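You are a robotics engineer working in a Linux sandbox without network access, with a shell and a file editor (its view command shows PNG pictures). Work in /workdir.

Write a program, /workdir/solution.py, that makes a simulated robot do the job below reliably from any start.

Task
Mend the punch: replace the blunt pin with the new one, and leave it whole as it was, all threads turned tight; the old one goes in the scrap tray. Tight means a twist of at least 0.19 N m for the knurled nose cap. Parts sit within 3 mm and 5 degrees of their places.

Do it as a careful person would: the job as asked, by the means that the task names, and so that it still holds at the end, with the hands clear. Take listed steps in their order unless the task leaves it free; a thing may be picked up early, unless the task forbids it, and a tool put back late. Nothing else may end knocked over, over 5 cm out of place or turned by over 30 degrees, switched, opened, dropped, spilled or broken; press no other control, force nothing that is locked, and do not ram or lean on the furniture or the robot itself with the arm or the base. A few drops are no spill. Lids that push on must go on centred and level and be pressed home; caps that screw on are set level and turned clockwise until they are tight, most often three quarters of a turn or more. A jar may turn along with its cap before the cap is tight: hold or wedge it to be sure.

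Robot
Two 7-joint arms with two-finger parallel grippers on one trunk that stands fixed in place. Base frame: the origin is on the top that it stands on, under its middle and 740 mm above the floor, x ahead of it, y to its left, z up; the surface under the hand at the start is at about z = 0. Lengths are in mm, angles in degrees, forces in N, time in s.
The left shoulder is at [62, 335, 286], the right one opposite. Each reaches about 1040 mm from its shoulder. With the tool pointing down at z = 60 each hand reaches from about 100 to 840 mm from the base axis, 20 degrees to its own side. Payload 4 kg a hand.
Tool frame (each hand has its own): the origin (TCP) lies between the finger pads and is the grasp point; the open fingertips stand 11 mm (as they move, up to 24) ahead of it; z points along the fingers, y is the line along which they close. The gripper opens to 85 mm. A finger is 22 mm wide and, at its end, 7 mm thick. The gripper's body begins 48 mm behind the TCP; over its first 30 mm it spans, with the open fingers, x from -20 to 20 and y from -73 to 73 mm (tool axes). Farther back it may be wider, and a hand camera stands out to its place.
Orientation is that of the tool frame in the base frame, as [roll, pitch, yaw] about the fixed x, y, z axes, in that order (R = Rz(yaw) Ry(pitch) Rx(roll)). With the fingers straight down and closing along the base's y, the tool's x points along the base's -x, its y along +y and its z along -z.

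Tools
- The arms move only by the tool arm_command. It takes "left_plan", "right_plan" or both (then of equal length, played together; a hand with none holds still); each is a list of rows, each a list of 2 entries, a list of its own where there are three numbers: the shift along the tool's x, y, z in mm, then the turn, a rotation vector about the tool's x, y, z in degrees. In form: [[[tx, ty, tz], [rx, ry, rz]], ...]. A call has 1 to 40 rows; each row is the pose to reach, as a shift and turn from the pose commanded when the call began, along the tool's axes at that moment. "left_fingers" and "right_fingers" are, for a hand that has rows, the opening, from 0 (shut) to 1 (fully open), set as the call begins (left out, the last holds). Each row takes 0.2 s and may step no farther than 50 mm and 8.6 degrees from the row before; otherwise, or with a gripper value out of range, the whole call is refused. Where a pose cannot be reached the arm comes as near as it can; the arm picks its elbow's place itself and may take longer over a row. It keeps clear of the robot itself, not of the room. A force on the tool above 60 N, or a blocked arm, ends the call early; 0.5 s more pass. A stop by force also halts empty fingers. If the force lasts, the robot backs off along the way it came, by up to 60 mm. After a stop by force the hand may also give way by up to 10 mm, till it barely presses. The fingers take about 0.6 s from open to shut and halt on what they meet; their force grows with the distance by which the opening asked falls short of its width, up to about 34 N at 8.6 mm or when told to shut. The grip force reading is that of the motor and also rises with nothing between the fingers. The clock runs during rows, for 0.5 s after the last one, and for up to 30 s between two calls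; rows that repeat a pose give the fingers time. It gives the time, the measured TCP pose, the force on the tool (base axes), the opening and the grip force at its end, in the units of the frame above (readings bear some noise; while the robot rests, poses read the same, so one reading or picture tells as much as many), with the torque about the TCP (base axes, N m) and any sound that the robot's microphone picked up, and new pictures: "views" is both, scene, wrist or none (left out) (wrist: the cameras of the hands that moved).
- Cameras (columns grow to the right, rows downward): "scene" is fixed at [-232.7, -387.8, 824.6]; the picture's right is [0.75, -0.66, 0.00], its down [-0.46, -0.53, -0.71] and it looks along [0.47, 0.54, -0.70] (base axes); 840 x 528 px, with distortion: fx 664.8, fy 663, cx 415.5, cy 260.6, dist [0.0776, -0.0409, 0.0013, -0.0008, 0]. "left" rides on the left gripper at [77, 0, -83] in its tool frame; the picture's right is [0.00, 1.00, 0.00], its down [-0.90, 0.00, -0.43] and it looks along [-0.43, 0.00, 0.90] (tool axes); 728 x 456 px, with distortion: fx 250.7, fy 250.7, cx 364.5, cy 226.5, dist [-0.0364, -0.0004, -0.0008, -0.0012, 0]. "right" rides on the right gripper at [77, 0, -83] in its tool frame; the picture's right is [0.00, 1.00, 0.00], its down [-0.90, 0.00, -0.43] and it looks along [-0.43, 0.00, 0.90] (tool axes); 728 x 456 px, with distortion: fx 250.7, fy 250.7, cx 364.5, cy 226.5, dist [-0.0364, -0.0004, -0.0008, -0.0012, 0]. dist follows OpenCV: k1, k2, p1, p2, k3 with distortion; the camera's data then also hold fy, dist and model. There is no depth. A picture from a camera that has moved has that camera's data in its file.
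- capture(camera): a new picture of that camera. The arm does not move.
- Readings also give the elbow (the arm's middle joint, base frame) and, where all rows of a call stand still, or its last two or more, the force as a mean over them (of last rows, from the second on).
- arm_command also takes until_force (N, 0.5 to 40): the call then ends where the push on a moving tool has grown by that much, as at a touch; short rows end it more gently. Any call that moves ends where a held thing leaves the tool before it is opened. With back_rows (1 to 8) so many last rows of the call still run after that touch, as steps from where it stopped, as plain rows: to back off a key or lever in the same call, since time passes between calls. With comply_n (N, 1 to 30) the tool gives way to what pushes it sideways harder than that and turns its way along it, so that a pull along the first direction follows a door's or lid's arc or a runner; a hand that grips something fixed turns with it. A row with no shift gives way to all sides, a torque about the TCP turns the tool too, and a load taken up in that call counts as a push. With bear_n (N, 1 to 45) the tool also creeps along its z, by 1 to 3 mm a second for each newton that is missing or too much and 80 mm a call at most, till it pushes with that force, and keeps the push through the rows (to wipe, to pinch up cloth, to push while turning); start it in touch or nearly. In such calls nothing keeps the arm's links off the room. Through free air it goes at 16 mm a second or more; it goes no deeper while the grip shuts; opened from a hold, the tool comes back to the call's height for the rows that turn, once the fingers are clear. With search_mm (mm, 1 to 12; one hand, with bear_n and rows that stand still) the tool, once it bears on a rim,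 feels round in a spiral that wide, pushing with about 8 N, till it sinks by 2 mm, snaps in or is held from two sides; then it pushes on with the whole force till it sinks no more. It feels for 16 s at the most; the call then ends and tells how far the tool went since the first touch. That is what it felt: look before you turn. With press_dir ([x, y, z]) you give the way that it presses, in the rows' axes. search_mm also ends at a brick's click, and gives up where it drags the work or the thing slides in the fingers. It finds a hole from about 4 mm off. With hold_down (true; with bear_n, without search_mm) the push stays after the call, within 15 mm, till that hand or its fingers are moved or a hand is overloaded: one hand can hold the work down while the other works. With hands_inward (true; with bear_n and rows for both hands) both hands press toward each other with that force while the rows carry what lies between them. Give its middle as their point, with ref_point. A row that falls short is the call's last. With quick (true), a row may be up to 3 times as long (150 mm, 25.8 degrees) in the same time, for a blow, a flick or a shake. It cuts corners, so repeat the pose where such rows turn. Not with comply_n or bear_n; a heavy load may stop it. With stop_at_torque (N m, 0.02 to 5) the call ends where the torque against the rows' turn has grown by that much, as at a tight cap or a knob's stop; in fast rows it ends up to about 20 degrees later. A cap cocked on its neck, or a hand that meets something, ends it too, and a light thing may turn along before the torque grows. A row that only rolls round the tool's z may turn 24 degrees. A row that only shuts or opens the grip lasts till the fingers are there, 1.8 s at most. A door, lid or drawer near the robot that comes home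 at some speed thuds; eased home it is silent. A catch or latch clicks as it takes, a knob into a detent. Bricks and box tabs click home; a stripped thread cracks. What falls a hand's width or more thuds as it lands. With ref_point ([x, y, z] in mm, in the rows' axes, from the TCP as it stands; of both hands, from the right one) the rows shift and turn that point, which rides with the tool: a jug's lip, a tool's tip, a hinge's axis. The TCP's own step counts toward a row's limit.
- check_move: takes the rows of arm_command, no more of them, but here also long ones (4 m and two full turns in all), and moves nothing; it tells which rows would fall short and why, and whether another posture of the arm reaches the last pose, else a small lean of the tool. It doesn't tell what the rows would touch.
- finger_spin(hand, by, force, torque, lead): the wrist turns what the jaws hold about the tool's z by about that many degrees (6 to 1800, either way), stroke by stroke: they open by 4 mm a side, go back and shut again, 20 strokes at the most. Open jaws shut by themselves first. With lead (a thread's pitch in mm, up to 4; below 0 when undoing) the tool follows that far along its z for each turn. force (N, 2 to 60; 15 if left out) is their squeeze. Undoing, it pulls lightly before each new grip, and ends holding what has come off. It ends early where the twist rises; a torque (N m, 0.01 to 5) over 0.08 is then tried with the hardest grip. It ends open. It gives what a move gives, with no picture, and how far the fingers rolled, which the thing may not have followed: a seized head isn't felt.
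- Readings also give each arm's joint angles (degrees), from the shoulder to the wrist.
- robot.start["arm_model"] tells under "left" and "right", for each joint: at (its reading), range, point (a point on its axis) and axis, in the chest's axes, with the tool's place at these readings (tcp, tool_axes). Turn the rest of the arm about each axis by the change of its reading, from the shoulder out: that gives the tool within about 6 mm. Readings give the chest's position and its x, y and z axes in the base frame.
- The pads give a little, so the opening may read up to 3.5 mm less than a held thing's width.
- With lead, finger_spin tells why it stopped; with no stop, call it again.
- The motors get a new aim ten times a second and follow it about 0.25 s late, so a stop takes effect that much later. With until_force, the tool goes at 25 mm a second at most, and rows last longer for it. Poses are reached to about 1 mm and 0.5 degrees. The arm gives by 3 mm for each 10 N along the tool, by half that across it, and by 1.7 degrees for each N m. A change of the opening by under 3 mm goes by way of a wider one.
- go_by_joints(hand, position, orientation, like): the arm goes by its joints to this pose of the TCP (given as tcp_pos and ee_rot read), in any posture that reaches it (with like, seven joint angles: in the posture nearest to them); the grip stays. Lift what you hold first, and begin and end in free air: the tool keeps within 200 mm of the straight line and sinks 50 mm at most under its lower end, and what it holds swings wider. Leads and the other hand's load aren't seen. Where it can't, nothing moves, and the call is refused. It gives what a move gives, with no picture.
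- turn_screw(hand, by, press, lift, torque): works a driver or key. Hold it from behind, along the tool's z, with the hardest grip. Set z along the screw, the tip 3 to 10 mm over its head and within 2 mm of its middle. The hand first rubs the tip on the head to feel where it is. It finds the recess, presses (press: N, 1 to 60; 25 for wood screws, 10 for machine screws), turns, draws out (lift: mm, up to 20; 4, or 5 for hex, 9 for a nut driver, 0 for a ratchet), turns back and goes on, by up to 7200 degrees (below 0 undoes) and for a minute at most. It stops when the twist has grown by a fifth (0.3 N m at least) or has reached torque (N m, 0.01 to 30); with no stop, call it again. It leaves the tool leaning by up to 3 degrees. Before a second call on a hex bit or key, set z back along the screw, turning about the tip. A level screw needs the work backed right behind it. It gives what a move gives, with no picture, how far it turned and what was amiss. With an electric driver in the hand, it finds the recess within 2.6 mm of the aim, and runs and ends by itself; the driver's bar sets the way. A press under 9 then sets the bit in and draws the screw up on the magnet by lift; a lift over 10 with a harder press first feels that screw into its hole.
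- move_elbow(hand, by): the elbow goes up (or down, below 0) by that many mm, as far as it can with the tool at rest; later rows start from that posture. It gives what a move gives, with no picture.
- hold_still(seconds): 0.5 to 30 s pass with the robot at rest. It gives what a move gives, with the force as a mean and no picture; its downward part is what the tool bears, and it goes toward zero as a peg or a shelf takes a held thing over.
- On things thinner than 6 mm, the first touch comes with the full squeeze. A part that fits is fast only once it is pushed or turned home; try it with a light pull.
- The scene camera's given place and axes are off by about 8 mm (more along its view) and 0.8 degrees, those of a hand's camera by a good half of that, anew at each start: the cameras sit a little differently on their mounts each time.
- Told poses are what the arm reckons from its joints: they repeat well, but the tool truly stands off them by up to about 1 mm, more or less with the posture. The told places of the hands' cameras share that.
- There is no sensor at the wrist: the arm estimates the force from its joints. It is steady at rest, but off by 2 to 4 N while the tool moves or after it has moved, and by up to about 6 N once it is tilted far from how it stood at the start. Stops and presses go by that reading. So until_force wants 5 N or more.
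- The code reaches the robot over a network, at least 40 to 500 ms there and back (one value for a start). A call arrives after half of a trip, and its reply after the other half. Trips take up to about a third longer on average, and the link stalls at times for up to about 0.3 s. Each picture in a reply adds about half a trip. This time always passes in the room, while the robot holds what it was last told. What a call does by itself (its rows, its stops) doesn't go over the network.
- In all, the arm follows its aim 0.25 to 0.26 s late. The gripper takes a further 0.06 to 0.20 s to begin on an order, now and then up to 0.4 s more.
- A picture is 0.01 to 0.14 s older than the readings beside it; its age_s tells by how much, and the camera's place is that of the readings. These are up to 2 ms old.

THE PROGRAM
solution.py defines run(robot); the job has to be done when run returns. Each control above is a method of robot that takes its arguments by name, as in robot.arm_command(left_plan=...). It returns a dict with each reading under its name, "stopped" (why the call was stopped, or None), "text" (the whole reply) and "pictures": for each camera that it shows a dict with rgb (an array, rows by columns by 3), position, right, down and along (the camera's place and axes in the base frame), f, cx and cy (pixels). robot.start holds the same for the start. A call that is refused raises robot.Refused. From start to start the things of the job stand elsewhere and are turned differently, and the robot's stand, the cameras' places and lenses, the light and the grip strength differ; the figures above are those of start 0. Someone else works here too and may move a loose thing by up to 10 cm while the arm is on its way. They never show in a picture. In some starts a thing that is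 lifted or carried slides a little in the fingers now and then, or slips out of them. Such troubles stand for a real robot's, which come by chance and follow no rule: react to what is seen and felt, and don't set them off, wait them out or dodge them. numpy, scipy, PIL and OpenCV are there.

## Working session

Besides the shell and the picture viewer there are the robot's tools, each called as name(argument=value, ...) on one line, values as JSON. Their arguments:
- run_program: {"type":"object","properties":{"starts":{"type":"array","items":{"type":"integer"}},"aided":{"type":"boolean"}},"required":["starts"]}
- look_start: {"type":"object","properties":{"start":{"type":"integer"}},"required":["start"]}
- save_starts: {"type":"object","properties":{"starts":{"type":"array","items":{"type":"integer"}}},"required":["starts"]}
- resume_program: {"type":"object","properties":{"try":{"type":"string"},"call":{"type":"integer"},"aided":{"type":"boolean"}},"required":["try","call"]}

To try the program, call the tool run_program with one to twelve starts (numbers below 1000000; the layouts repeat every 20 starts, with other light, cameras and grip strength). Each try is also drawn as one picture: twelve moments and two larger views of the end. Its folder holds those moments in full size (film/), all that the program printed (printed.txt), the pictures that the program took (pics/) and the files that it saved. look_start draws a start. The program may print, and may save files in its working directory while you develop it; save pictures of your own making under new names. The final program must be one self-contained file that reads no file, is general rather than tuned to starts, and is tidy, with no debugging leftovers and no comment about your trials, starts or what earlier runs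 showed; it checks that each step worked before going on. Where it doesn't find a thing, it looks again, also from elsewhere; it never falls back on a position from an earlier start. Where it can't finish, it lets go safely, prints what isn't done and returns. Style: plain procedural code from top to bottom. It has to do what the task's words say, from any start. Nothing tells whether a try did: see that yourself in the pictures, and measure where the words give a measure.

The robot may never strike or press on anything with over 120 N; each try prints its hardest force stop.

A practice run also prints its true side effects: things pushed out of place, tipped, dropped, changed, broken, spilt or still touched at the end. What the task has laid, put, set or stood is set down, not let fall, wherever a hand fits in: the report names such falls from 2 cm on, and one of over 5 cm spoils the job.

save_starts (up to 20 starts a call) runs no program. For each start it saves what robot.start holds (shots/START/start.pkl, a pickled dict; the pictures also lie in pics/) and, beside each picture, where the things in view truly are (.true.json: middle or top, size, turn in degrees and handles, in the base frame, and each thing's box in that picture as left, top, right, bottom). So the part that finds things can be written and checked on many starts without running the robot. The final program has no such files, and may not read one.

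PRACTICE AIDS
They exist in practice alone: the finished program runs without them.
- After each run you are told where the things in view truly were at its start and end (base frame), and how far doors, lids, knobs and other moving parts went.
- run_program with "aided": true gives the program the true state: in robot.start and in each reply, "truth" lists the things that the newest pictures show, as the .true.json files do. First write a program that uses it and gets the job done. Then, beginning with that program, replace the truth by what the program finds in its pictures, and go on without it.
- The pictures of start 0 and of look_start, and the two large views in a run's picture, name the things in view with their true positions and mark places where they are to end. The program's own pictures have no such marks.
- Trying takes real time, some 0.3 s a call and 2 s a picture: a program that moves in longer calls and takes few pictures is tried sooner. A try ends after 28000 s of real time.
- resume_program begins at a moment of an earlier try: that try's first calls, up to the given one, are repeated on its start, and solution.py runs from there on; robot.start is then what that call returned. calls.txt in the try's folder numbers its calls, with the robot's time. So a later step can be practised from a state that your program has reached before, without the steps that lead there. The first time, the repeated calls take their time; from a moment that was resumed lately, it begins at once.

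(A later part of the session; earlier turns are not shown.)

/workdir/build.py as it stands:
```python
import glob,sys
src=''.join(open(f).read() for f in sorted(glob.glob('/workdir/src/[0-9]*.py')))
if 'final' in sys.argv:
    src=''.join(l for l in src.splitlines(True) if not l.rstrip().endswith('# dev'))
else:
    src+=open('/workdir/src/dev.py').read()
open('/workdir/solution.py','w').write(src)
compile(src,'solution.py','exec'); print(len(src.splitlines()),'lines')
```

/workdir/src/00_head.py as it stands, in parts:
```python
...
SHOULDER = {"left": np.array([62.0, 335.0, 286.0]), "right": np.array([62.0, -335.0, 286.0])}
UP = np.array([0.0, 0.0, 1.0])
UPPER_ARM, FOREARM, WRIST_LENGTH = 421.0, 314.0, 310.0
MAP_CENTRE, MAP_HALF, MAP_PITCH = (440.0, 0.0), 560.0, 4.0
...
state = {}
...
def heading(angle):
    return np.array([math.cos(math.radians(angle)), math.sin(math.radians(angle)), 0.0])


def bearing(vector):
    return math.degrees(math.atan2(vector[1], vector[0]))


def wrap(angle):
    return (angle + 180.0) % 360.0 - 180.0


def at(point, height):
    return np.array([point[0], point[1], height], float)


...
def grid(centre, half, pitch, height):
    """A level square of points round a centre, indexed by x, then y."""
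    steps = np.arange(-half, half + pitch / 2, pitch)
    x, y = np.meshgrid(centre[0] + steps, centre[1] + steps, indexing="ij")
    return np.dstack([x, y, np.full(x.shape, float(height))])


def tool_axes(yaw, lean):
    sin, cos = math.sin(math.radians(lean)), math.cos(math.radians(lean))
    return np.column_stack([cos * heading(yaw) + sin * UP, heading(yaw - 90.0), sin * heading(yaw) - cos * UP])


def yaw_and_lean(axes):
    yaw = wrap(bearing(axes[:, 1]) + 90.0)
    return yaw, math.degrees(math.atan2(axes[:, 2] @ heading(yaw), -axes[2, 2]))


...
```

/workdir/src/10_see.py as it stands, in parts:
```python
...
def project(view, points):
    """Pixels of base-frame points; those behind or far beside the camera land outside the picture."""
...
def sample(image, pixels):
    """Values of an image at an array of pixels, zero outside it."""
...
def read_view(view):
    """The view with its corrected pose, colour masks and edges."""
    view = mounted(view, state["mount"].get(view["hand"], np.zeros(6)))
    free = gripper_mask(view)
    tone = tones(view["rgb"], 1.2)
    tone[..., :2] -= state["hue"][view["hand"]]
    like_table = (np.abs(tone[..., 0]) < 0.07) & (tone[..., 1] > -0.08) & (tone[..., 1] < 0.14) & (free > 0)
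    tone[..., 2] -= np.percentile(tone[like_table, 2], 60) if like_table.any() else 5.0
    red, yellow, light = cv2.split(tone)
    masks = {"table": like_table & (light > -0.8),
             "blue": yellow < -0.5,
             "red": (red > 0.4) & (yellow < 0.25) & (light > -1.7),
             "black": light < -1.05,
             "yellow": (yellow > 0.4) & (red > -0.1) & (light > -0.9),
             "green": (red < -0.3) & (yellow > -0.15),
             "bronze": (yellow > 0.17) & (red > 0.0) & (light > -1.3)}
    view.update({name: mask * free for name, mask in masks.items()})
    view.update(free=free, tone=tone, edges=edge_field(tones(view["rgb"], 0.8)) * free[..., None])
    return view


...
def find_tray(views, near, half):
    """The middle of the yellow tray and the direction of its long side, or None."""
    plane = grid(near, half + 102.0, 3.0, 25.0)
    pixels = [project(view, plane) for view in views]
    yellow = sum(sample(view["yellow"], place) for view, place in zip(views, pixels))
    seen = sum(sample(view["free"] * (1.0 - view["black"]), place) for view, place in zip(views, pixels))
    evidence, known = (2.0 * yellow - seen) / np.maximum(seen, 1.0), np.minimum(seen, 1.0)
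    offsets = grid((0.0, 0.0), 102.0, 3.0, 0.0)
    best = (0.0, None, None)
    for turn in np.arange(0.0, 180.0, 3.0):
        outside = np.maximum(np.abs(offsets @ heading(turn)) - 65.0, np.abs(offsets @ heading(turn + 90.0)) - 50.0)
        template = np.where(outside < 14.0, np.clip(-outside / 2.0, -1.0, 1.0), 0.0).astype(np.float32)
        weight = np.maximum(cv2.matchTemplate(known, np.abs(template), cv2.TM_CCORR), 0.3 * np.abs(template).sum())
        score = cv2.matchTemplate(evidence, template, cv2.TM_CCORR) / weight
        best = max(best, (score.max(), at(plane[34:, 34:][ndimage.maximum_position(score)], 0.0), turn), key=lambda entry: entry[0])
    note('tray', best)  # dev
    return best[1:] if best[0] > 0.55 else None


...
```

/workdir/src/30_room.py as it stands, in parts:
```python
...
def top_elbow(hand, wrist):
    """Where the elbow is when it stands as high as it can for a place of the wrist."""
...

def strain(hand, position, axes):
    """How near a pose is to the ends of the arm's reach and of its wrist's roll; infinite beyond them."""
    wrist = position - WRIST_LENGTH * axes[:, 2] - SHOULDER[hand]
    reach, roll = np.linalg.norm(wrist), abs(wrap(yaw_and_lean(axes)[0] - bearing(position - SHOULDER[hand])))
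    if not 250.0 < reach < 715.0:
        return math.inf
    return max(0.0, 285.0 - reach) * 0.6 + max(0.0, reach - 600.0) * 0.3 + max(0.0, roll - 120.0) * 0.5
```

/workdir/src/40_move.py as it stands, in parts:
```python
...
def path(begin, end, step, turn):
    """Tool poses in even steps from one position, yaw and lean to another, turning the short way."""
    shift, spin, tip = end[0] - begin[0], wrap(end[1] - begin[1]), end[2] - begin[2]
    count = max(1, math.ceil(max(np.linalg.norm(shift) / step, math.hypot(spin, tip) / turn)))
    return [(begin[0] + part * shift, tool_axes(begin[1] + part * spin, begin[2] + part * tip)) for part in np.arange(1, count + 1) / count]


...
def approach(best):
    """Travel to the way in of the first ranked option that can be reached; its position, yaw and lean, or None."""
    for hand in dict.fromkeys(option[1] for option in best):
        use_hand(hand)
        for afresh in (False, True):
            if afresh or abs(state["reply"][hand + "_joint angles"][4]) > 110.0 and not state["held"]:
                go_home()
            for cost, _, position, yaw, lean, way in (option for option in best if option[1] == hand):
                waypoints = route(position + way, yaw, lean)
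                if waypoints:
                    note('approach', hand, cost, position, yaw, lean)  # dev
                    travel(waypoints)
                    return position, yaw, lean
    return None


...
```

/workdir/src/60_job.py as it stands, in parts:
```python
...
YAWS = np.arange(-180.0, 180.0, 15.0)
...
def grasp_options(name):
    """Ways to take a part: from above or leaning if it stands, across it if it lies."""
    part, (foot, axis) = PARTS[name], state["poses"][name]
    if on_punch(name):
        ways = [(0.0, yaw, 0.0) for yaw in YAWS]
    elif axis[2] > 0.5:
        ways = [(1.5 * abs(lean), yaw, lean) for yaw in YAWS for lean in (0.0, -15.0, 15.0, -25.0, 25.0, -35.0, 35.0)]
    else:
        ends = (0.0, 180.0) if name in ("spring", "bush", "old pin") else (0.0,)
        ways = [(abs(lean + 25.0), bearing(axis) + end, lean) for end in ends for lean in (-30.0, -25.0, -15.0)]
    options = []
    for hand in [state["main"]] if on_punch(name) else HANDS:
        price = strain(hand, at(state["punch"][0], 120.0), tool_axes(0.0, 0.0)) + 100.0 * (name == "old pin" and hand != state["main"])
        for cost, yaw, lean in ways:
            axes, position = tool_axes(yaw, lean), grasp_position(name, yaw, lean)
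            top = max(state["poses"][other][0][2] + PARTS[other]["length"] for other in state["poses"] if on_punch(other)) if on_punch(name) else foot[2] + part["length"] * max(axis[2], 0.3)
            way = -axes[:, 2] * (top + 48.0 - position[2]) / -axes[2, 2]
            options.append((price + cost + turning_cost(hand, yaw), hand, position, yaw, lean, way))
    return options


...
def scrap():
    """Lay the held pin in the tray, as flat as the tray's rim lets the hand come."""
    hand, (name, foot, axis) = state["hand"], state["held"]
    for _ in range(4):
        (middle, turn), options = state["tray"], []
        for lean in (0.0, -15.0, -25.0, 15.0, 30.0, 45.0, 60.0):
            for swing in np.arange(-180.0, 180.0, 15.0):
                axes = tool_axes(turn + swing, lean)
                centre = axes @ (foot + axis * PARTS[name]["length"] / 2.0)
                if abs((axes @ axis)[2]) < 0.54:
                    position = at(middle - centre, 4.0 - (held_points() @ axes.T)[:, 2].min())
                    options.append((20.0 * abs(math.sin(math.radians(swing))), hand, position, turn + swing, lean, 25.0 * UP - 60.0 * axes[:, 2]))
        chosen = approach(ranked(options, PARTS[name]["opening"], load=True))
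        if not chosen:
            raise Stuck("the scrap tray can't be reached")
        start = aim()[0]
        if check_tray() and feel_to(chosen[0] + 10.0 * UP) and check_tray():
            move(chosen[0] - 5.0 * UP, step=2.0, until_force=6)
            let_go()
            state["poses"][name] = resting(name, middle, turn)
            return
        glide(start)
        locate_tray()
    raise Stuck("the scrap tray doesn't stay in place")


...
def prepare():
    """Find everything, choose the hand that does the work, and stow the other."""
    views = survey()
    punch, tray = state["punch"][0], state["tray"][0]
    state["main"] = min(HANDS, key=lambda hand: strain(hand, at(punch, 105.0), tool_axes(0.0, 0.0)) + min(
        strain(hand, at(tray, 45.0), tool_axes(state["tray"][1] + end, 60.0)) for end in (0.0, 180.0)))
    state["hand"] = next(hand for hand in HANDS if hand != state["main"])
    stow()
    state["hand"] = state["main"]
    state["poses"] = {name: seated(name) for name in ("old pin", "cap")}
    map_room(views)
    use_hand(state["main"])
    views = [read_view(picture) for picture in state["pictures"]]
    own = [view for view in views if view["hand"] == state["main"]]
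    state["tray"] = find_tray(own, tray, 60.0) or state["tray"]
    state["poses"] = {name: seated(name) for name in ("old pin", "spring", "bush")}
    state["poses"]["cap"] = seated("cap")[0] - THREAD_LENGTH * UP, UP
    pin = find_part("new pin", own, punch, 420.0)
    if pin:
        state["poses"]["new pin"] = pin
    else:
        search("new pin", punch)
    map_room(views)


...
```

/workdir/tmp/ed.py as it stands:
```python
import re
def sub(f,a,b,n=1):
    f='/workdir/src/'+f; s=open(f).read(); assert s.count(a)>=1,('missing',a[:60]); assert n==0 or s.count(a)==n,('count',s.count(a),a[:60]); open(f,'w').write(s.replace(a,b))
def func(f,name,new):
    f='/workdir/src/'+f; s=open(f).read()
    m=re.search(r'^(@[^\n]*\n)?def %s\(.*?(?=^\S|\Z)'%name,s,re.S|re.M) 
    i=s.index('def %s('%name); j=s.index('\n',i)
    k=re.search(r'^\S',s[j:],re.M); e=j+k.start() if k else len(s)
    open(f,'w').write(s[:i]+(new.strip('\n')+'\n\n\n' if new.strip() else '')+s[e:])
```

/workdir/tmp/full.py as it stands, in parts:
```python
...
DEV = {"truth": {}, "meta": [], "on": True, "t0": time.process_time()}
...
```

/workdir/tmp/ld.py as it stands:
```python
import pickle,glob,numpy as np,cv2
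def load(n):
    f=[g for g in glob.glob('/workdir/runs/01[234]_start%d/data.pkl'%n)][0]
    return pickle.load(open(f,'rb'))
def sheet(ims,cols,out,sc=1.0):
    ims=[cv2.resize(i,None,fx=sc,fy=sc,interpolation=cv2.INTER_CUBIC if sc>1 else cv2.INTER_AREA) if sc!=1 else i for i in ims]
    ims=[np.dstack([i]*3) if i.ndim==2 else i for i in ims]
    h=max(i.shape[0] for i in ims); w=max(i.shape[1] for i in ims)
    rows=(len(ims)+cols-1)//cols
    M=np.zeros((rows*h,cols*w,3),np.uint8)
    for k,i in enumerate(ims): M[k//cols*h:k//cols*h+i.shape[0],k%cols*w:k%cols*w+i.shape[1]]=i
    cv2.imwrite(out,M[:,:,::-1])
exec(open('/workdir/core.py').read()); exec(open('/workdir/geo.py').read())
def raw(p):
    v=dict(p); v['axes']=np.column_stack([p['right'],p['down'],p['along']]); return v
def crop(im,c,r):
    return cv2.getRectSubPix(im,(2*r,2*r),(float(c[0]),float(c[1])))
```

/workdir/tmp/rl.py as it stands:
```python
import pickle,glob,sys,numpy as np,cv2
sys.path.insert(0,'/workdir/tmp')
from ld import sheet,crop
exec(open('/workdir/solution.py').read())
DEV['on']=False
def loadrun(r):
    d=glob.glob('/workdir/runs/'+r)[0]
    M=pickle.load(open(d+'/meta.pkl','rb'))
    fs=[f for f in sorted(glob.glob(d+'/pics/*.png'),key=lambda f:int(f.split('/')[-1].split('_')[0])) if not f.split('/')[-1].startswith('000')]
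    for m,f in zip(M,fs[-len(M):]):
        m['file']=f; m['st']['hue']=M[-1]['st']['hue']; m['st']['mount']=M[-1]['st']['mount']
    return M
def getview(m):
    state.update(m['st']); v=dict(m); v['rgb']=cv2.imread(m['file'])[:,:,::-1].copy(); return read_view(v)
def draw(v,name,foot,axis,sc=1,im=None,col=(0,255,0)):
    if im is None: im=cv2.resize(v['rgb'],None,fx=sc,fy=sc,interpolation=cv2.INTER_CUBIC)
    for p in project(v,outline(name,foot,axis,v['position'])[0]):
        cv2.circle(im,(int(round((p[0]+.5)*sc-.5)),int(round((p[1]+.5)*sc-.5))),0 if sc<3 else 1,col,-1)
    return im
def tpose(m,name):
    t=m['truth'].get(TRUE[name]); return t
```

View /workdir/runs/018_start23/film.png

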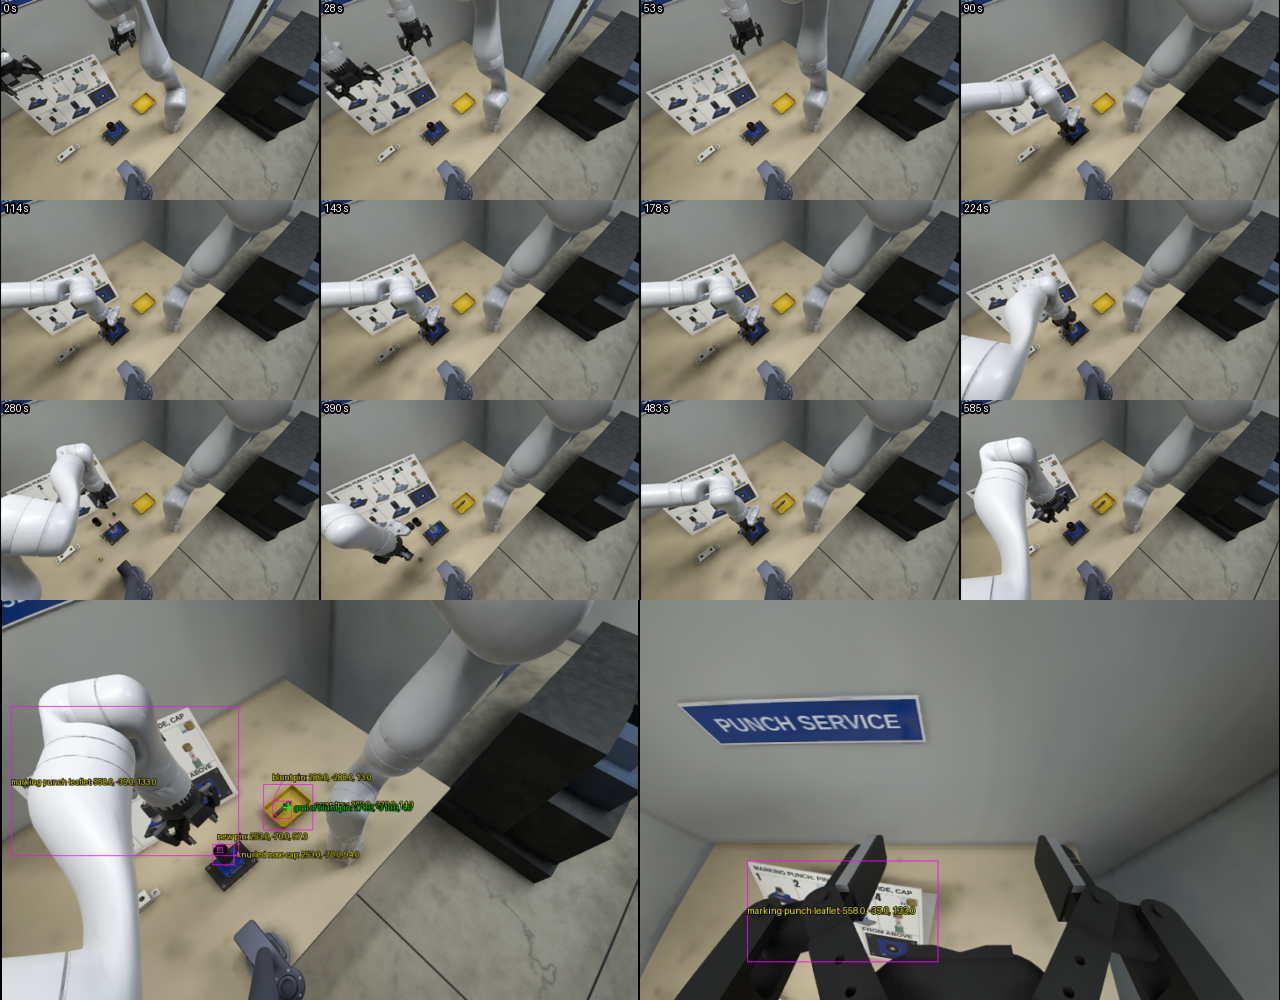

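```bash
cd /workdir && cat > tmp/e1.py <<'EOF'
import sys; sys.path.insert(0,'/workdir/tmp')
from ed import *
sub('10_see.py','''    plane = grid(near, half + 102.0, 3.0, 25.0)
    pixels = [project(view, plane) for view in views]
    yellow = sum(sample(view["yellow"], place) for view, place in zip(views, pixels))
    seen = sum(sample(view["free"] * (1.0 - view["black"]), place) for view, place in zip(views, pixels))
    evidence, known = (2.0 * yellow - seen) / np.maximum(seen, 1.0), np.minimum(seen, 1.0)
''','''    plane = grid(near, half + 102.0, 3.0, 0.0)
    yellow, other = 0.0, 0.0
    for view in views:
        foot, rim = project(view, plane), project(view, plane + 27.0 * UP)
        rest = view["free"] * (1.0 - np.maximum(view["black"], view["yellow"]))
        yellow += np.minimum(sample(view["yellow"], foot), sample(view["yellow"], rim))
        other += np.maximum(sample(rest, foot), sample(rest, rim))
    evidence, known = (yellow - other) / np.maximum(yellow + other, 1.0), np.minimum(yellow + other, 1.0)
''')
func('30_room.py','strain','''
def strain(hand, position, axes):
    """How near a pose is to the ends of the arm's reach and of its wrist's bend and roll; infinite beyond them."""
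    wrist = position - WRIST_LENGTH * axes[:, 2]
    reach, outward = np.linalg.norm(wrist - SHOULDER[hand]), bearing(wrist - SHOULDER[hand])
    if not 250.0 < reach < 715.0:
        return math.inf
    forearm = wrist - top_elbow(hand, wrist)
    bend = math.degrees(math.atan2(forearm @ heading(outward), -forearm[2]) - math.atan2(axes[:, 2] @ heading(outward), -axes[2, 2]))
    if not 4.0 < bend < 118.0:
        return math.inf
    roll = abs(wrap(yaw_and_lean(axes)[0] - bearing(position - SHOULDER[hand])))
    return max(0.0, 285.0 - reach) * 0.6 + max(0.0, reach - 600.0) * 0.3 + max(0.0, 25.0 - bend) + max(0.0, roll - 120.0) * 0.5
''')
sub('60_job.py','''        ways = [(0.0, yaw, 0.0) for yaw in YAWS]
''','''        ways = [(abs(lean + 40.0), yaw, lean) for yaw in YAWS for lean in ((-40.0, -25.0) if name == "old pin" else (0.0,))]
''')
sub('60_job.py','for lean in (0.0, -15.0, -25.0, 15.0, 30.0, 45.0, 60.0):','for lean in (0.0, -15.0, -25.0, 15.0, 22.0, 35.0, 45.0, 60.0):')
sub('60_job.py','options.append((20.0 * abs(math.sin(math.radians(swing))), hand','options.append((20.0 * abs(math.sin(math.radians(swing))) + 0.5 * abs(lean), hand')
sub('60_job.py','''strain(hand, at(tray, 45.0), tool_axes(state["tray"][1] + end, 60.0))''','''strain(hand, at(tray, 45.0), tool_axes(state["tray"][1] + end, 22.0))''')
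sub('40_move.py','''if afresh or abs(state["reply"][hand + "_joint angles"][4]) > 110.0 and not state["held"]:''','''if afresh or abs(state["reply"][hand + "_joint angles"][4]) > 110.0:''')
EOF
python tmp/e1.py && python build.py && cat > tmp/t1.py <<'EOF'
exec(open('/workdir/tmp/rl.py').read())
DEV['echo']=True
for r in ('016_start20','016_start23','018_start20','018_start23'):
    M=loadrun(r); T=np.array(M[0]['truth'].get('scrap tray',M[3]['truth'].get('scrap tray'))['centre']); print(r,len(M),T)
    V=[getview(m) for m in M[:16]]
    find_tray(V[:10],MAP_CENTRE,MAP_HALF); find_tray([v for v in V if v['hand']=='left'],T,60.)
    for i in range(19,min(len(M),23)):
        m=M[i]; v=getview(m)
        print(i, np.round(yaw_and_lean(m['tool'][1])), np.round(m['tool'][0]), end=' ')
        find_tray([v], T, 45.0)
for p,y,l in (([203.3,81,127],-45,0),([247.3,-78.3,160],-102,25),([480,260,350],0,0),([560,260,350],0,25),([240,20,350],0,0),([280,260,350],0,0),([153,130,108],0,0),([330,60,350],0,15),([330,330,350],0,-10)):
    a=tool_axes(y,l); w=np.array(p)-310*a[:,2]; f=w-top_elbow('left',w); o=heading(bearing(w-SHOULDER['left']))
    print(p,y,l,round(math.degrees(math.atan2(f@o,-f[2])-math.atan2(a[:,2]@o,-a[2,2]))),strain('left',np.array(p,float),a))
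EOF
python tmp/t1.py
```

```text
1267 lines
016_start20 31 [ 228. -160.   14.]
tray (0.73 [231.0 -158.0 0.00] 93.0)
tray (0.66 [231.0 -160.0 0.00] 93.0)
19 [-120.   60.] [ 244. -120.  105.] tray (0.47 [228.0 -160.0 0.00] 90.0)
20 [29. -0.] [ 196. -163.  179.] tray (0.70 [228.0 -157.0 0.00] 90.0)
21 [-61.   0.] [ 212. -107.  178.] tray (0.78 [228.0 -160.0 0.00] 90.0)
22 [-105.   60.] [ 235. -132.  104.] tray (0.38 [228.0 -160.0 0.00] 90.0)
016_start23 32 [ 278. -310.   14.]
tray (0.71 [279.0 -311.0 0.00] 87.0)
tray (0.65 [278.0 -313.0 0.00] 90.0)
19 [-105.   60.] [ 286. -280.  103.] tray (0.35 [275.0 -310.0 0.00] 90.0)
20 [-61.  -0.] [ 260. -270.  178.] tray (0.82 [278.0 -310.0 0.00] 90.0)
21 [-151.   -0.] [ 314. -286.  178.] tray (0.84 [278.0 -310.0 0.00] 90.0)
22 [-108.   60.] [ 287. -282.  103.] tray (0.38 [278.0 -310.0 0.00] 90.0)
018_start20 21 [ 228. -160.   14.]
tray (0.73 [231.0 -158.0 0.00] 93.0)
tray (0.66 [231.0 -160.0 0.00] 93.0)
19 [-102.   60.] [248. -78.  99.] tray (0.66 [228.0 -160.0 0.00] 90.0)
20 [-90.   0.] [363. 261. 120.] tray (0.00 None None)
018_start23 38 [ 278. -310.   14.]
tray (0.72 [279.0 -311.0 0.00] 90.0)
tray (0.65 [278.0 -313.0 0.00] 90.0)
19 [-90.  60.] [ 278. -213.   98.] tray (0.64 [278.0 -289.0 0.00] 93.0)
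20 [-90.  60.] [ 280. -264.   54.] tray (0.66 [278.0 -292.0 0.00] 90.0)
21 [-90.  -0.] [264.  -2. 128.] tray (0.00 None None)
22 [-90.  -0.] [264.  -2.  56.] tray (0.00 None None)
[203.3, 81, 127] -45 0 35 0.0
[247.3, -78.3, 160] -102 25 24 1.4110594223480497
[480, 260, 350] 0 0 84 0.0
[560, 260, 350] 0 25 52 0.0
[240, 20, 350] 0 0 82 0.0
[280, 260, 350] 0 0 83 0.0
[153, 130, 108] 0 0 27 14.850072046126137
[330, 60, 350] 0 15 71 0.0
[330, 330, 350] 0 -10 91 0.0
```

```bash
cd /workdir && cat > tmp/t2.py <<'EOF'
exec(open('/workdir/tmp/rl.py').read())
M=loadrun('018_start23'); out=[]
for i in (19,20):
    v=getview(M[i]); im=v['rgb'].copy(); im2=(im*0.5).astype(np.uint8); im2[v['yellow']>0]=(255,255,0); im2[v['free']==0]=(0,0,120); im2[v['black']>0]=(120,0,0)
    for z in (0,28):
        c=np.array([[278+a*50,-310+b*65,z] for a,b in ((1,1),(1,-1),(-1,-1),(-1,1))],float)
        cv2.polylines(im2,[np.round(project(v,c)).astype(np.int32)],True,(0,255,0))
    out.append(np.hstack([im,im2]))
cv2.imwrite('tmp/a.png',np.vstack(out)[:,:,::-1])
EOF
python tmp/t2.py
```

```text
(no output)
```

View /workdir/tmp/a.png

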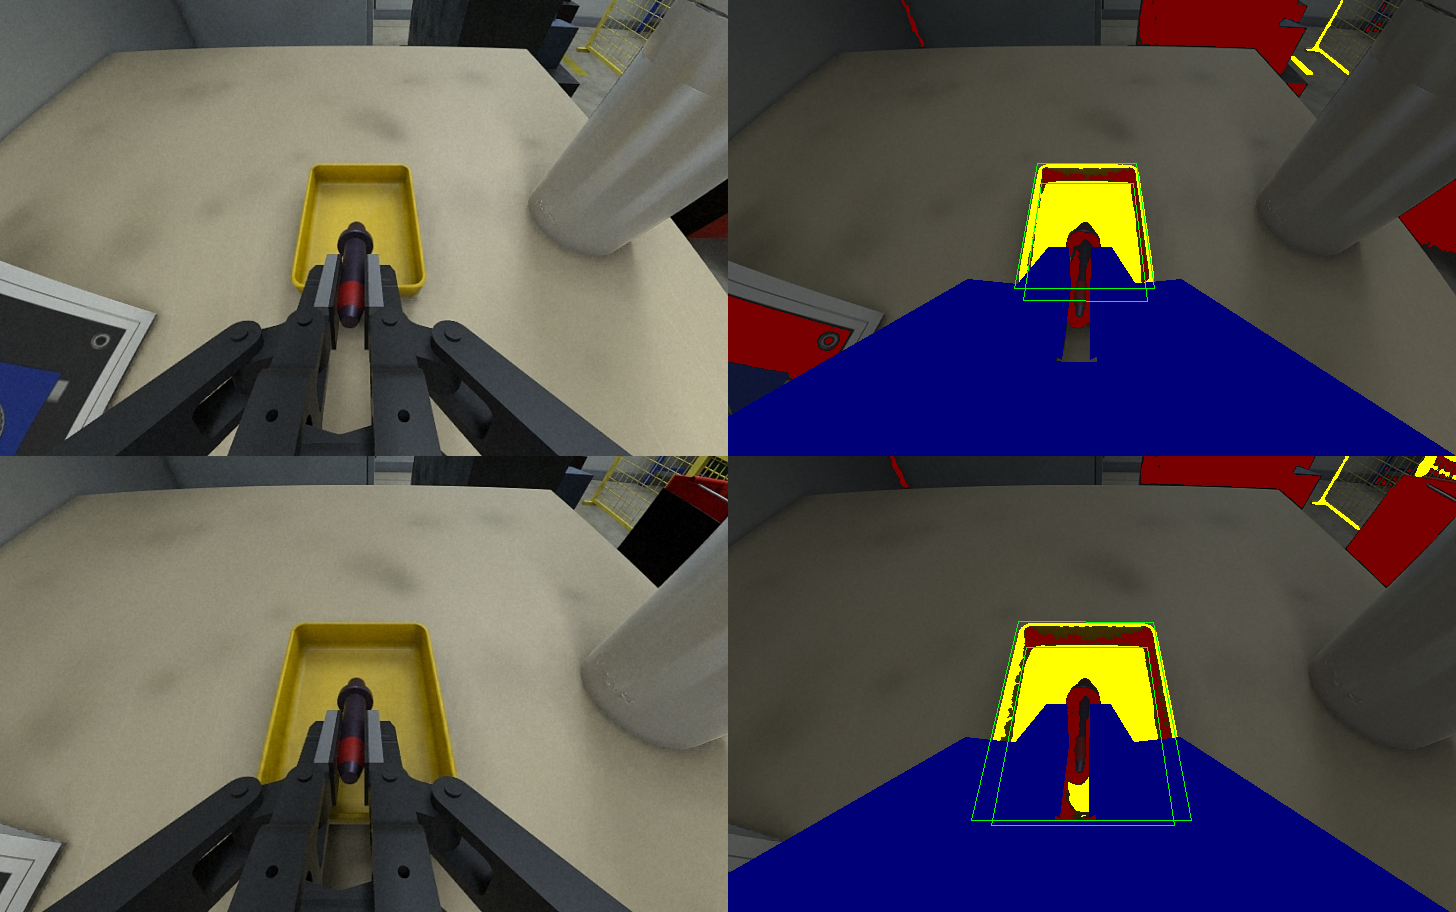

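```bash
cd /workdir && cat tmp/ld2.py | head -30; python - <<'EOF'
import sys; sys.path.insert(0,'/workdir/tmp')
from ed import *
sub('10_see.py','''"yellow": (yellow > 0.4) & (red > -0.1) & (light > -0.9),''','''"yellow": (yellow > 0.4) & (red > -0.1) & (light > -1.7),''')
sub('10_see.py','''"black": light < -1.05,''','''"black": (light < -1.05) & (yellow < 0.4),''')
EOF
python build.py; python tmp/t1.py | head -24
```

```text
from ld import *
exec(open('/workdir/consts.py').read()); exec(open('/workdir/see.py').read())
def mk(p):
    h=p['hand']; state['reply']={h+'_tcp_pos':p['tcp'][0],h+'_ee_rot':Rotation.from_matrix(p['tcp'][1]).as_euler('xyz',degrees=True)}
    v=new_view(h,p,p['gap']); v['tag']=p['tag']; return v
def setup(n):
    d=load(n); R=[mk(p) for p in d['pics']]
    state['mount']={}; state['hue']={'right':table_hue(R[:4]),'left':table_hue(R[4:8])}
    return d,R
def over(v):
    im=v['rgb'].copy()
    cs,_=cv2.findContours((v['free']<.5).astype(np.uint8),cv2.RETR_LIST,cv2.CHAIN_APPROX_NONE); cv2.drawContours(im,cs,-1,(255,0,255),1)
    return im
exec(open('/workdir/parts.py').read())
MOUNT=pickle.load(open('/workdir/tmp/mounts.pkl','rb'))
1267 lines
016_start20 31 [ 228. -160.   14.]
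tray (0.90 [231.0 -158.0 0.00] 93.0)
tray (0.89 [231.0 -160.0 0.00] 93.0)
19 [-120.   60.] [ 244. -120.  105.] tray (0.60 [228.0 -160.0 0.00] 90.0)
20 [29. -0.] [ 196. -163.  179.] tray (0.97 [228.0 -157.0 0.00] 90.0)
21 [-61.   0.] [ 212. -107.  178.] tray (0.96 [228.0 -160.0 0.00] 90.0)
22 [-105.   60.] [ 235. -132.  104.] tray (0.60 [228.0 -160.0 0.00] 90.0)
016_start23 32 [ 278. -310.   14.]
tray (0.91 [279.0 -311.0 0.00] 87.0)
tray (0.92 [278.0 -310.0 0.00] 90.0)
19 [-105.   60.] [ 286. -280.  103.] tray (0.58 [275.0 -310.0 0.00] 90.0)
20 [-61.  -0.] [ 260. -270.  178.] tray (0.98 [278.0 -310.0 0.00] 90.0)
21 [-151.   -0.] [ 314. -286.  178.] tray (0.98 [278.0 -310.0 0.00] 90.0)
22 [-108.   60.] [ 287. -282.  103.] tray (0.58 [278.0 -310.0 0.00] 90.0)
018_start20 21 [ 228. -160.   14.]
tray (0.90 [231.0 -158.0 0.00] 93.0)
tray (0.90 [231.0 -160.0 0.00] 93.0)
19 [-102.   60.] [248. -78.  99.] tray (0.83 [228.0 -160.0 0.00] 90.0)
20 [-90.   0.] [363. 261. 120.] tray (0.00 None None)
018_start23 38 [ 278. -310.   14.]
tray (0.91 [279.0 -311.0 0.00] 87.0)
tray (0.93 [278.0 -313.0 0.00] 90.0)
19 [-90.  60.] [ 278. -213.   98.] tray (0.83 [278.0 -310.0 0.00] 90.0)
20 [-90.  60.] [ 280. -264.   54.] tray (0.87 [278.0 -310.0 0.00] 90.0)
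```

```bash
cd /workdir && python - <<'EOF'
import sys; sys.path.insert(0,'/workdir/tmp')
from ed import *
sub('10_see.py','best[0] > 0.55','best[0] > 0.5')
EOF
python build.py
```

```text
1267 lines
```

run_program(starts=[20,21,22,24,25,26,27,28,29,30], aided=true)

```text
start 20: the program ran to its end; ended at 598 s after 337 calls; force stops 0; side effects: none; picture: runs/019_start20/film.png
truly, at the start (base frame, mm): new pin middle [112.0, 82.0, 40.0], turned -89.0 degrees; knurled nose cap middle [203.0, 80.0, 94.0], turned -90.0 degrees; blunt pin middle [203.0, 80.0, 97.0], turned -90.0 degrees; scrap tray top [228.0, -160.0, 4.0], turned -90.0 degrees; marking punch leaflet middle [528.0, 160.0, 133.0], turned -96.0 degrees; scrap tray middle [228.0, -160.0, 14.0], turned -90.0 degrees
truly, at the end (base frame, mm): new pin middle [203.0, 80.0, 97.0], turned -82.0 degrees; knurled nose cap middle [203.0, 80.0, 94.0], turned 52.0 degrees; blunt pin middle [225.0, -155.0, 13.0], turned -6.0 degrees; scrap tray top [228.0, -160.0, 4.0], turned -90.0 degrees; scrap tray middle [228.0, -160.0, 14.0], turned -90.0 degrees; marking punch leaflet middle [528.0, 160.0, 133.0], turned -96.0 degrees
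The punch is mended and the old pin is in the scrap tray.

start 21: the program did not end by itself; ended at 78 s after 48 calls; force stops 0; side effects: none; picture: runs/019_start21/film.png
truly, at the start (base frame, mm): new pin middle [188.0, -89.0, 40.0], turned -91.0 degrees; knurled nose cap middle [153.0, -20.0, 94.0], turned -90.0 degrees; blunt pin middle [153.0, -20.0, 97.0], turned -90.0 degrees; scrap tray top [178.0, -260.0, 4.0], turned -90.0 degrees; marking punch leaflet middle [494.0, -79.0, 133.0], turned -92.0 degrees; scrap tray middle [178.0, -260.0, 14.0], turned -90.0 degrees
truly, at the end (base frame, mm): new pin middle [188.0, -89.0, 40.0], turned -91.0 degrees; knurled nose cap middle [153.0, -20.0, 94.0], turned -90.0 degrees; blunt pin middle [153.0, -20.0, 97.0], turned -90.0 degrees; scrap tray top [178.0, -260.0, 4.0], turned -90.0 degrees; scrap tray middle [178.0, -260.0, 14.0], turned -90.0 degrees; marking punch leaflet middle [494.0, -79.0, 133.0], turned -92.0 degrees

start 22: the program ran to its end; ended at 666 s after 343 calls; force stops 0; side effects: none; picture: runs/019_start22/film.png
truly, at the start (base frame, mm): new pin middle [256.0, 208.0, 40.0], turned 126.0 degrees; knurled nose cap middle [203.0, -20.0, 94.0], turned -90.0 degrees; blunt pin middle [203.0, -20.0, 97.0], turned -90.0 degrees; scrap tray top [228.0, -260.0, 4.0], turned -90.0 degrees; scrap tray middle [228.0, -260.0, 14.0], turned -90.0 degrees; marking punch leaflet middle [617.0, 113.0, 133.0], turned -85.0 degrees
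truly, at the end (base frame, mm): new pin middle [203.0, -20.0, 97.0], turned 126.0 degrees; green die spring middle [285.0, 5.0, 11.0], turned -87.0 degrees; bronze guide bush middle [323.0, -120.0, 8.0], turned -90.0 degrees; knurled nose cap middle [324.0, -19.0, 29.0], turned 45.0 degrees; blunt pin middle [248.0, -256.0, 13.0], turned 12.0 degrees; scrap tray top [228.0, -260.0, 4.0], turned -90.0 degrees; scrap tray middle [228.0, -260.0, 14.0], turned -90.0 degrees; marking punch leaflet middle [617.0, 113.0, 133.0], turned -85.0 degrees
Stopped: the spring can't be gripped. Not done: fit the spring; fit the bush; fit the cap; tighten the cap.

start 24: the program ran to its end; ended at 674 s after 374 calls; force stops 0; side effects: none; picture: runs/019_start24/film.png
truly, at the start (base frame, mm): new pin middle [150.0, 95.0, 40.0], turned 11.0 degrees; knurled nose cap middle [203.0, 130.0, 94.0], turned -90.0 degrees; blunt pin middle [203.0, 130.0, 97.0], turned -90.0 degrees; scrap tray top [228.0, -110.0, 4.0], turned -90.0 degrees; marking punch leaflet middle [581.0, 144.0, 133.0], turned -94.0 degrees; scrap tray middle [228.0, -110.0, 14.0], turned -90.0 degrees
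truly, at the end (base frame, mm): new pin middle [203.0, 130.0, 97.0], turned 10.0 degrees; knurled nose cap middle [203.0, 130.0, 96.0], turned -162.0 degrees; blunt pin middle [226.0, -106.0, 13.0], turned 15.0 degrees; scrap tray top [228.0, -110.0, 4.0], turned -90.0 degrees; scrap tray middle [228.0, -110.0, 14.0], turned -90.0 degrees; marking punch leaflet middle [581.0, 144.0, 133.0], turned -94.0 degrees
Stopped: the cap doesn't come tight. Not done: tighten the cap.

start 25: the program ran to its end; ended at 735 s after 342 calls; force stops 0; side effects: none; picture: runs/019_start25/film.png
truly, at the start (base frame, mm): new pin middle [94.0, 125.0, 40.0], turned 45.0 degrees; knurled nose cap middle [203.0, 130.0, 94.0], turned -90.0 degrees; blunt pin middle [203.0, 130.0, 97.0], turned -90.0 degrees; scrap tray top [228.0, -110.0, 4.0], turned -90.0 degrees; marking punch leaflet middle [570.0, 29.0, 133.0], turned -85.0 degrees; scrap tray middle [228.0, -110.0, 14.0], turned -90.0 degrees
truly, at the end (base frame, mm): new pin middle [203.0, 130.0, 97.0], turned 46.0 degrees; knurled nose cap middle [203.0, 130.0, 94.0], turned 34.0 degrees; blunt pin middle [234.0, -99.0, 13.0], turned 7.0 degrees; scrap tray top [228.0, -110.0, 4.0], turned -90.0 degrees; scrap tray middle [228.0, -110.0, 14.0], turned -90.0 degrees; marking punch leaflet middle [570.0, 29.0, 133.0], turned -85.0 degrees
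The punch is mended and the old pin is in the scrap tray.

start 26: the simulator could not run this start; take another

start 27: the program ran to its end; ended at 554 s after 340 calls; force stops 0; side effects: none; picture: runs/019_start27/film.png
truly, at the start (base frame, mm): new pin middle [286.0, 201.0, 40.0], turned -88.0 degrees; knurled nose cap middle [203.0, 130.0, 94.0], turned -90.0 degrees; blunt pin middle [203.0, 130.0, 97.0], turned -90.0 degrees; scrap tray top [228.0, -110.0, 4.0], turned -90.0 degrees; marking punch leaflet middle [555.0, 198.0, 133.0], turned -107.0 degrees; scrap tray middle [228.0, -110.0, 14.0], turned -90.0 degrees
truly, at the end (base frame, mm): new pin middle [203.0, 130.0, 97.0], turned -89.0 degrees; green die spring middle [291.0, -17.0, 11.0], turned -60.0 degrees; bronze guide bush middle [203.0, 251.0, 8.0], turned -135.0 degrees; knurled nose cap middle [294.0, 13.0, 29.0], turned 60.0 degrees; blunt pin middle [230.0, -115.0, 13.0], turned -112.0 degrees; scrap tray top [228.0, -110.0, 4.0], turned -90.0 degrees; scrap tray middle [228.0, -110.0, 14.0], turned -90.0 degrees; marking punch leaflet middle [555.0, 198.0, 133.0], turned -107.0 degrees
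Stopped: the spring can't be gripped. Not done: fit the spring; fit the bush; fit the cap; tighten the cap.

start 28: the program ran to its end; ended at 392 s after 198 calls; force stops 0; side effects: none; picture: runs/019_start28/film.png
truly, at the start (base frame, mm): new pin middle [220.0, 51.0, 40.0], turned 156.0 degrees; knurled nose cap middle [153.0, -70.0, 94.0], turned -90.0 degrees; blunt pin middle [153.0, -70.0, 97.0], turned -90.0 degrees; scrap tray top [178.0, -310.0, 4.0], turned -90.0 degrees; marking punch leaflet middle [488.0, 10.0, 133.0], turned -104.0 degrees; scrap tray middle [178.0, -310.0, 14.0], turned -90.0 degrees
truly, at the end (base frame, mm): new pin middle [90.0, -17.0, 16.0], turned 49.0 degrees; green die spring middle [312.0, 51.0, 11.0], turned -74.0 degrees; bronze guide bush middle [272.0, -130.0, 8.0], turned -46.0 degrees; knurled nose cap middle [271.0, -30.0, 29.0], turned 66.0 degrees; blunt pin middle [179.0, -306.0, 13.0], turned 170.0 degrees; scrap tray top [178.0, -310.0, 4.0], turned -90.0 degrees; marking punch leaflet middle [488.0, 10.0, 133.0], turned -104.0 degrees; scrap tray middle [178.0, -310.0, 14.0], turned -90.0 degrees
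Stopped: the new pin can't be reached. Not done: fit the new pin; fit the spring; fit the bush; fit the cap; tighten the cap.

start 29: the program ran to its end; ended at 589 s after 335 calls; force stops 0; side effects: none; picture: runs/019_start29/film.png
truly, at the start (base frame, mm): new pin middle [145.0, 19.0, 40.0], turned 177.0 degrees; knurled nose cap middle [253.0, -20.0, 94.0], turned -90.0 degrees; blunt pin middle [253.0, -20.0, 97.0], turned -90.0 degrees; scrap tray top [278.0, -260.0, 4.0], turned -90.0 degrees; marking punch leaflet middle [528.0, -105.0, 133.0], turned -106.0 degrees; scrap tray middle [278.0, -260.0, 14.0], turned -90.0 degrees
truly, at the end (base frame, mm): new pin middle [253.0, -20.0, 97.0], turned 179.0 degrees; knurled nose cap middle [253.0, -20.0, 94.0], turned 59.0 degrees; blunt pin middle [275.0, -255.0, 13.0], turned -5.0 degrees; scrap tray top [278.0, -260.0, 4.0], turned -90.0 degrees; marking punch leaflet middle [528.0, -105.0, 133.0], turned -106.0 degrees; scrap tray middle [278.0, -260.0, 14.0], turned -90.0 degrees
The punch is mended and the old pin is in the scrap tray.

start 30: the program ran to its end; ended at 294 s after 165 calls; force stops 0; side effects: none; picture: runs/019_start30/film.png
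truly, at the start (base frame, mm): new pin middle [227.0, -87.0, 40.0], turned -170.0 degrees; knurled nose cap middle [153.0, -70.0, 94.0], turned -90.0 degrees; blunt pin middle [153.0, -70.0, 97.0], turned -90.0 degrees; scrap tray top [178.0, -310.0, 4.0], turned -90.0 degrees; marking punch leaflet middle [514.0, 45.0, 133.0], turned -93.0 degrees
truly, at the end (base frame, mm): new pin middle [227.0, -87.0, 40.0], turned -170.0 degrees; green die spring middle [293.0, -150.0, 27.0], turned -120.0 degrees; bronze guide bush middle [293.0, -151.0, 8.0], turned -46.0 degrees; knurled nose cap middle [274.0, -9.0, 29.0], turned 66.0 degrees; blunt pin middle [153.0, -70.0, 97.0], turned -90.0 degrees; scrap tray top [178.0, -310.0, 4.0], turned -90.0 degrees; scrap tray middle [178.0, -310.0, 14.0], turned -90.0 degrees; marking punch leaflet middle [514.0, 45.0, 133.0], turned -93.0 degrees
Stopped: something is under the spring. Not done: take the spring off; scrap the old pin; fit the new pin; fit the spring; fit the bush; fit the cap; tighten the cap.
```

```bash
cd /workdir/runs && ls 019_start21; tail -5 019_start21/printed.txt; tail -8 019_start21/log.txt | cut -c1-250; echo ---22; grep -v '  mv\|  pic' 019_start22/log.txt | sed -n '/fit the spring/,$p' | cut -c1-210 | head -30
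```

```text
calls.txt
film
film.png
log.txt
meta.pkl
pics
printed.txt
solution.py
72/2 approach left 59.4 [202.2 2.57 178.0] -155.8 0.00
76/2   mv l [202.2 2.57 178.0] [-156 0] e [0.14 1.03 0.20] F [0.50 -0.80 -0.20] Tz -0.08 g 85.2 j [26 25 -54 113 25 54 64]  
76/2   pic 14
76/2 approach left 59.4 [147.4 -22.1 178.0] -155.8 0.00
78/2   mv l [147.4 -22.1 178.0] [-156 0] e [0.36 0.05 0.20] F [-0.30 -0.20 -0.90] Tz -0.11 g 85.2 j [37 26 -53 112 25 54 54]  
78/2   pic 15
78/2 calibrate left 6 ([0.10 -6.6 4.6 -0.23 0.20 0.04] [153.1 -18.8 0.00] 90.2) TRUE [153.0, -20.0, 94.0] tilt 0 yaw -90.0
78/3 tray (0.57 [180.0 -260.0 0.00] 90.0)
---22
459/153 ===== fit the spring
459/153 approach right 6.7 [322.4 80.8 27.8] 0.00 0.00
468/153 confirm spring -0.13 [333.8 71.8 0.00] None shift [11.4 -9.0 0.00] TRUE [285.0, 5.0, 11.0] tilt 0 yaw -87.0
471/153 approach right 59.4 [350.2 69.5 178.0] 157.9 0.00
479/153 approach right 59.4 [311.1 53.0 178.0] 67.9 0.00
483/153 approach right 59.4 [294.6 92.1 178.0] -22.1 0.00
488/153 find spring 1 ((1.15 [284.5 3.6 0.00] None))
488/154 approach right 13.5 [284.5 3.6 27.8] -30.0 0.00
494/154 confirm spring 0.80 [285.7 2.73 0.00] None shift [1.20 -0.90 0.00] TRUE [285.0, 5.0, 11.0] tilt 0 yaw -87.0
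499/154 confirm spring 0.11 [286.4 2.03 0.00] None shift [0.70 -0.70 0.00] TRUE [285.0, 5.0, 11.0] tilt 0 yaw -87.0
505/154 route ([313.2 -9.2 178.0] 156.5 0.00) short: row 10, 11, 12, 13 (row 10: joint 6, 7 at its end (1 is at the shoulder); short b
505/154 approach right 67.4 [307.5 -17.9 178.0] 136.5 0.00
514/154 approach right 59.4 [273.8 -24.8 178.0] 66.5 0.00
518/154 approach right 59.4 [258.2 14.7 178.0] -23.5 0.00
522/154 on punch spring -0.16 -8.5 TRUE [285.0, 5.0, 11.0] tilt 0 yaw -87.0
522/154 find spring 1 ((1.30 [284.4 4.1 0.00] None))
522/154 approach right 13.7 [284.4 4.1 27.8] -30.0 0.00
528/154 confirm spring 0.79 [285.9 2.88 0.00] None shift [1.50 -1.20 0.00] TRUE [285.0, 5.0, 11.0] tilt 0 yaw -87.0
534/154 confirm spring 0.02 [287.1 3.1 0.00] None shift [1.20 0.20 0.00] TRUE [285.0, 5.0, 11.0] tilt 0 yaw -87.0
539/155 route ([313.4 -9.1 178.0] 156.5 0.00) short: row 10, 11, 12, 13 (row 10: joint 6, 7 at its end (1 is at the shoulder); short b
539/155 approach right 67.4 [307.6 -17.8 178.0] 136.5 0.00
548/155 approach right 59.4 [273.9 -24.6 178.0] 66.5 0.00
552/155 approach right 59.4 [258.4 14.9 178.0] -23.5 0.00
556/155 on punch spring -0.17 -7.0 TRUE [285.0, 5.0, 11.0] tilt 0 yaw -87.0
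556/155 find spring 1 ((1.30 [284.5 4.0 0.00] None))
556/155 approach right 13.6 [284.5 4.0 27.8] -30.0 0.00
562/155 confirm spring 0.79 [285.7 3.1 0.00] None shift [1.20 -0.90 0.00] TRUE [285.0, 5.0, 11.0] tilt 0 yaw -87.0
568/155 confirm spring -0.00 [287.3 2.40 0.00] None shift [1.60 -0.70 0.00] TRUE [285.0, 5.0, 11.0] tilt 0 yaw -87.0
574/155 route ([313.2 -8.9 178.0] 156.5 0.00) short: row 10, 11, 12, 13 (row 10: joint 6, 7 at its end (1 is at the shoulder); short b
574/155 approach right 67.4 [307.4 -17.5 178.0] 136.5 0.00
```

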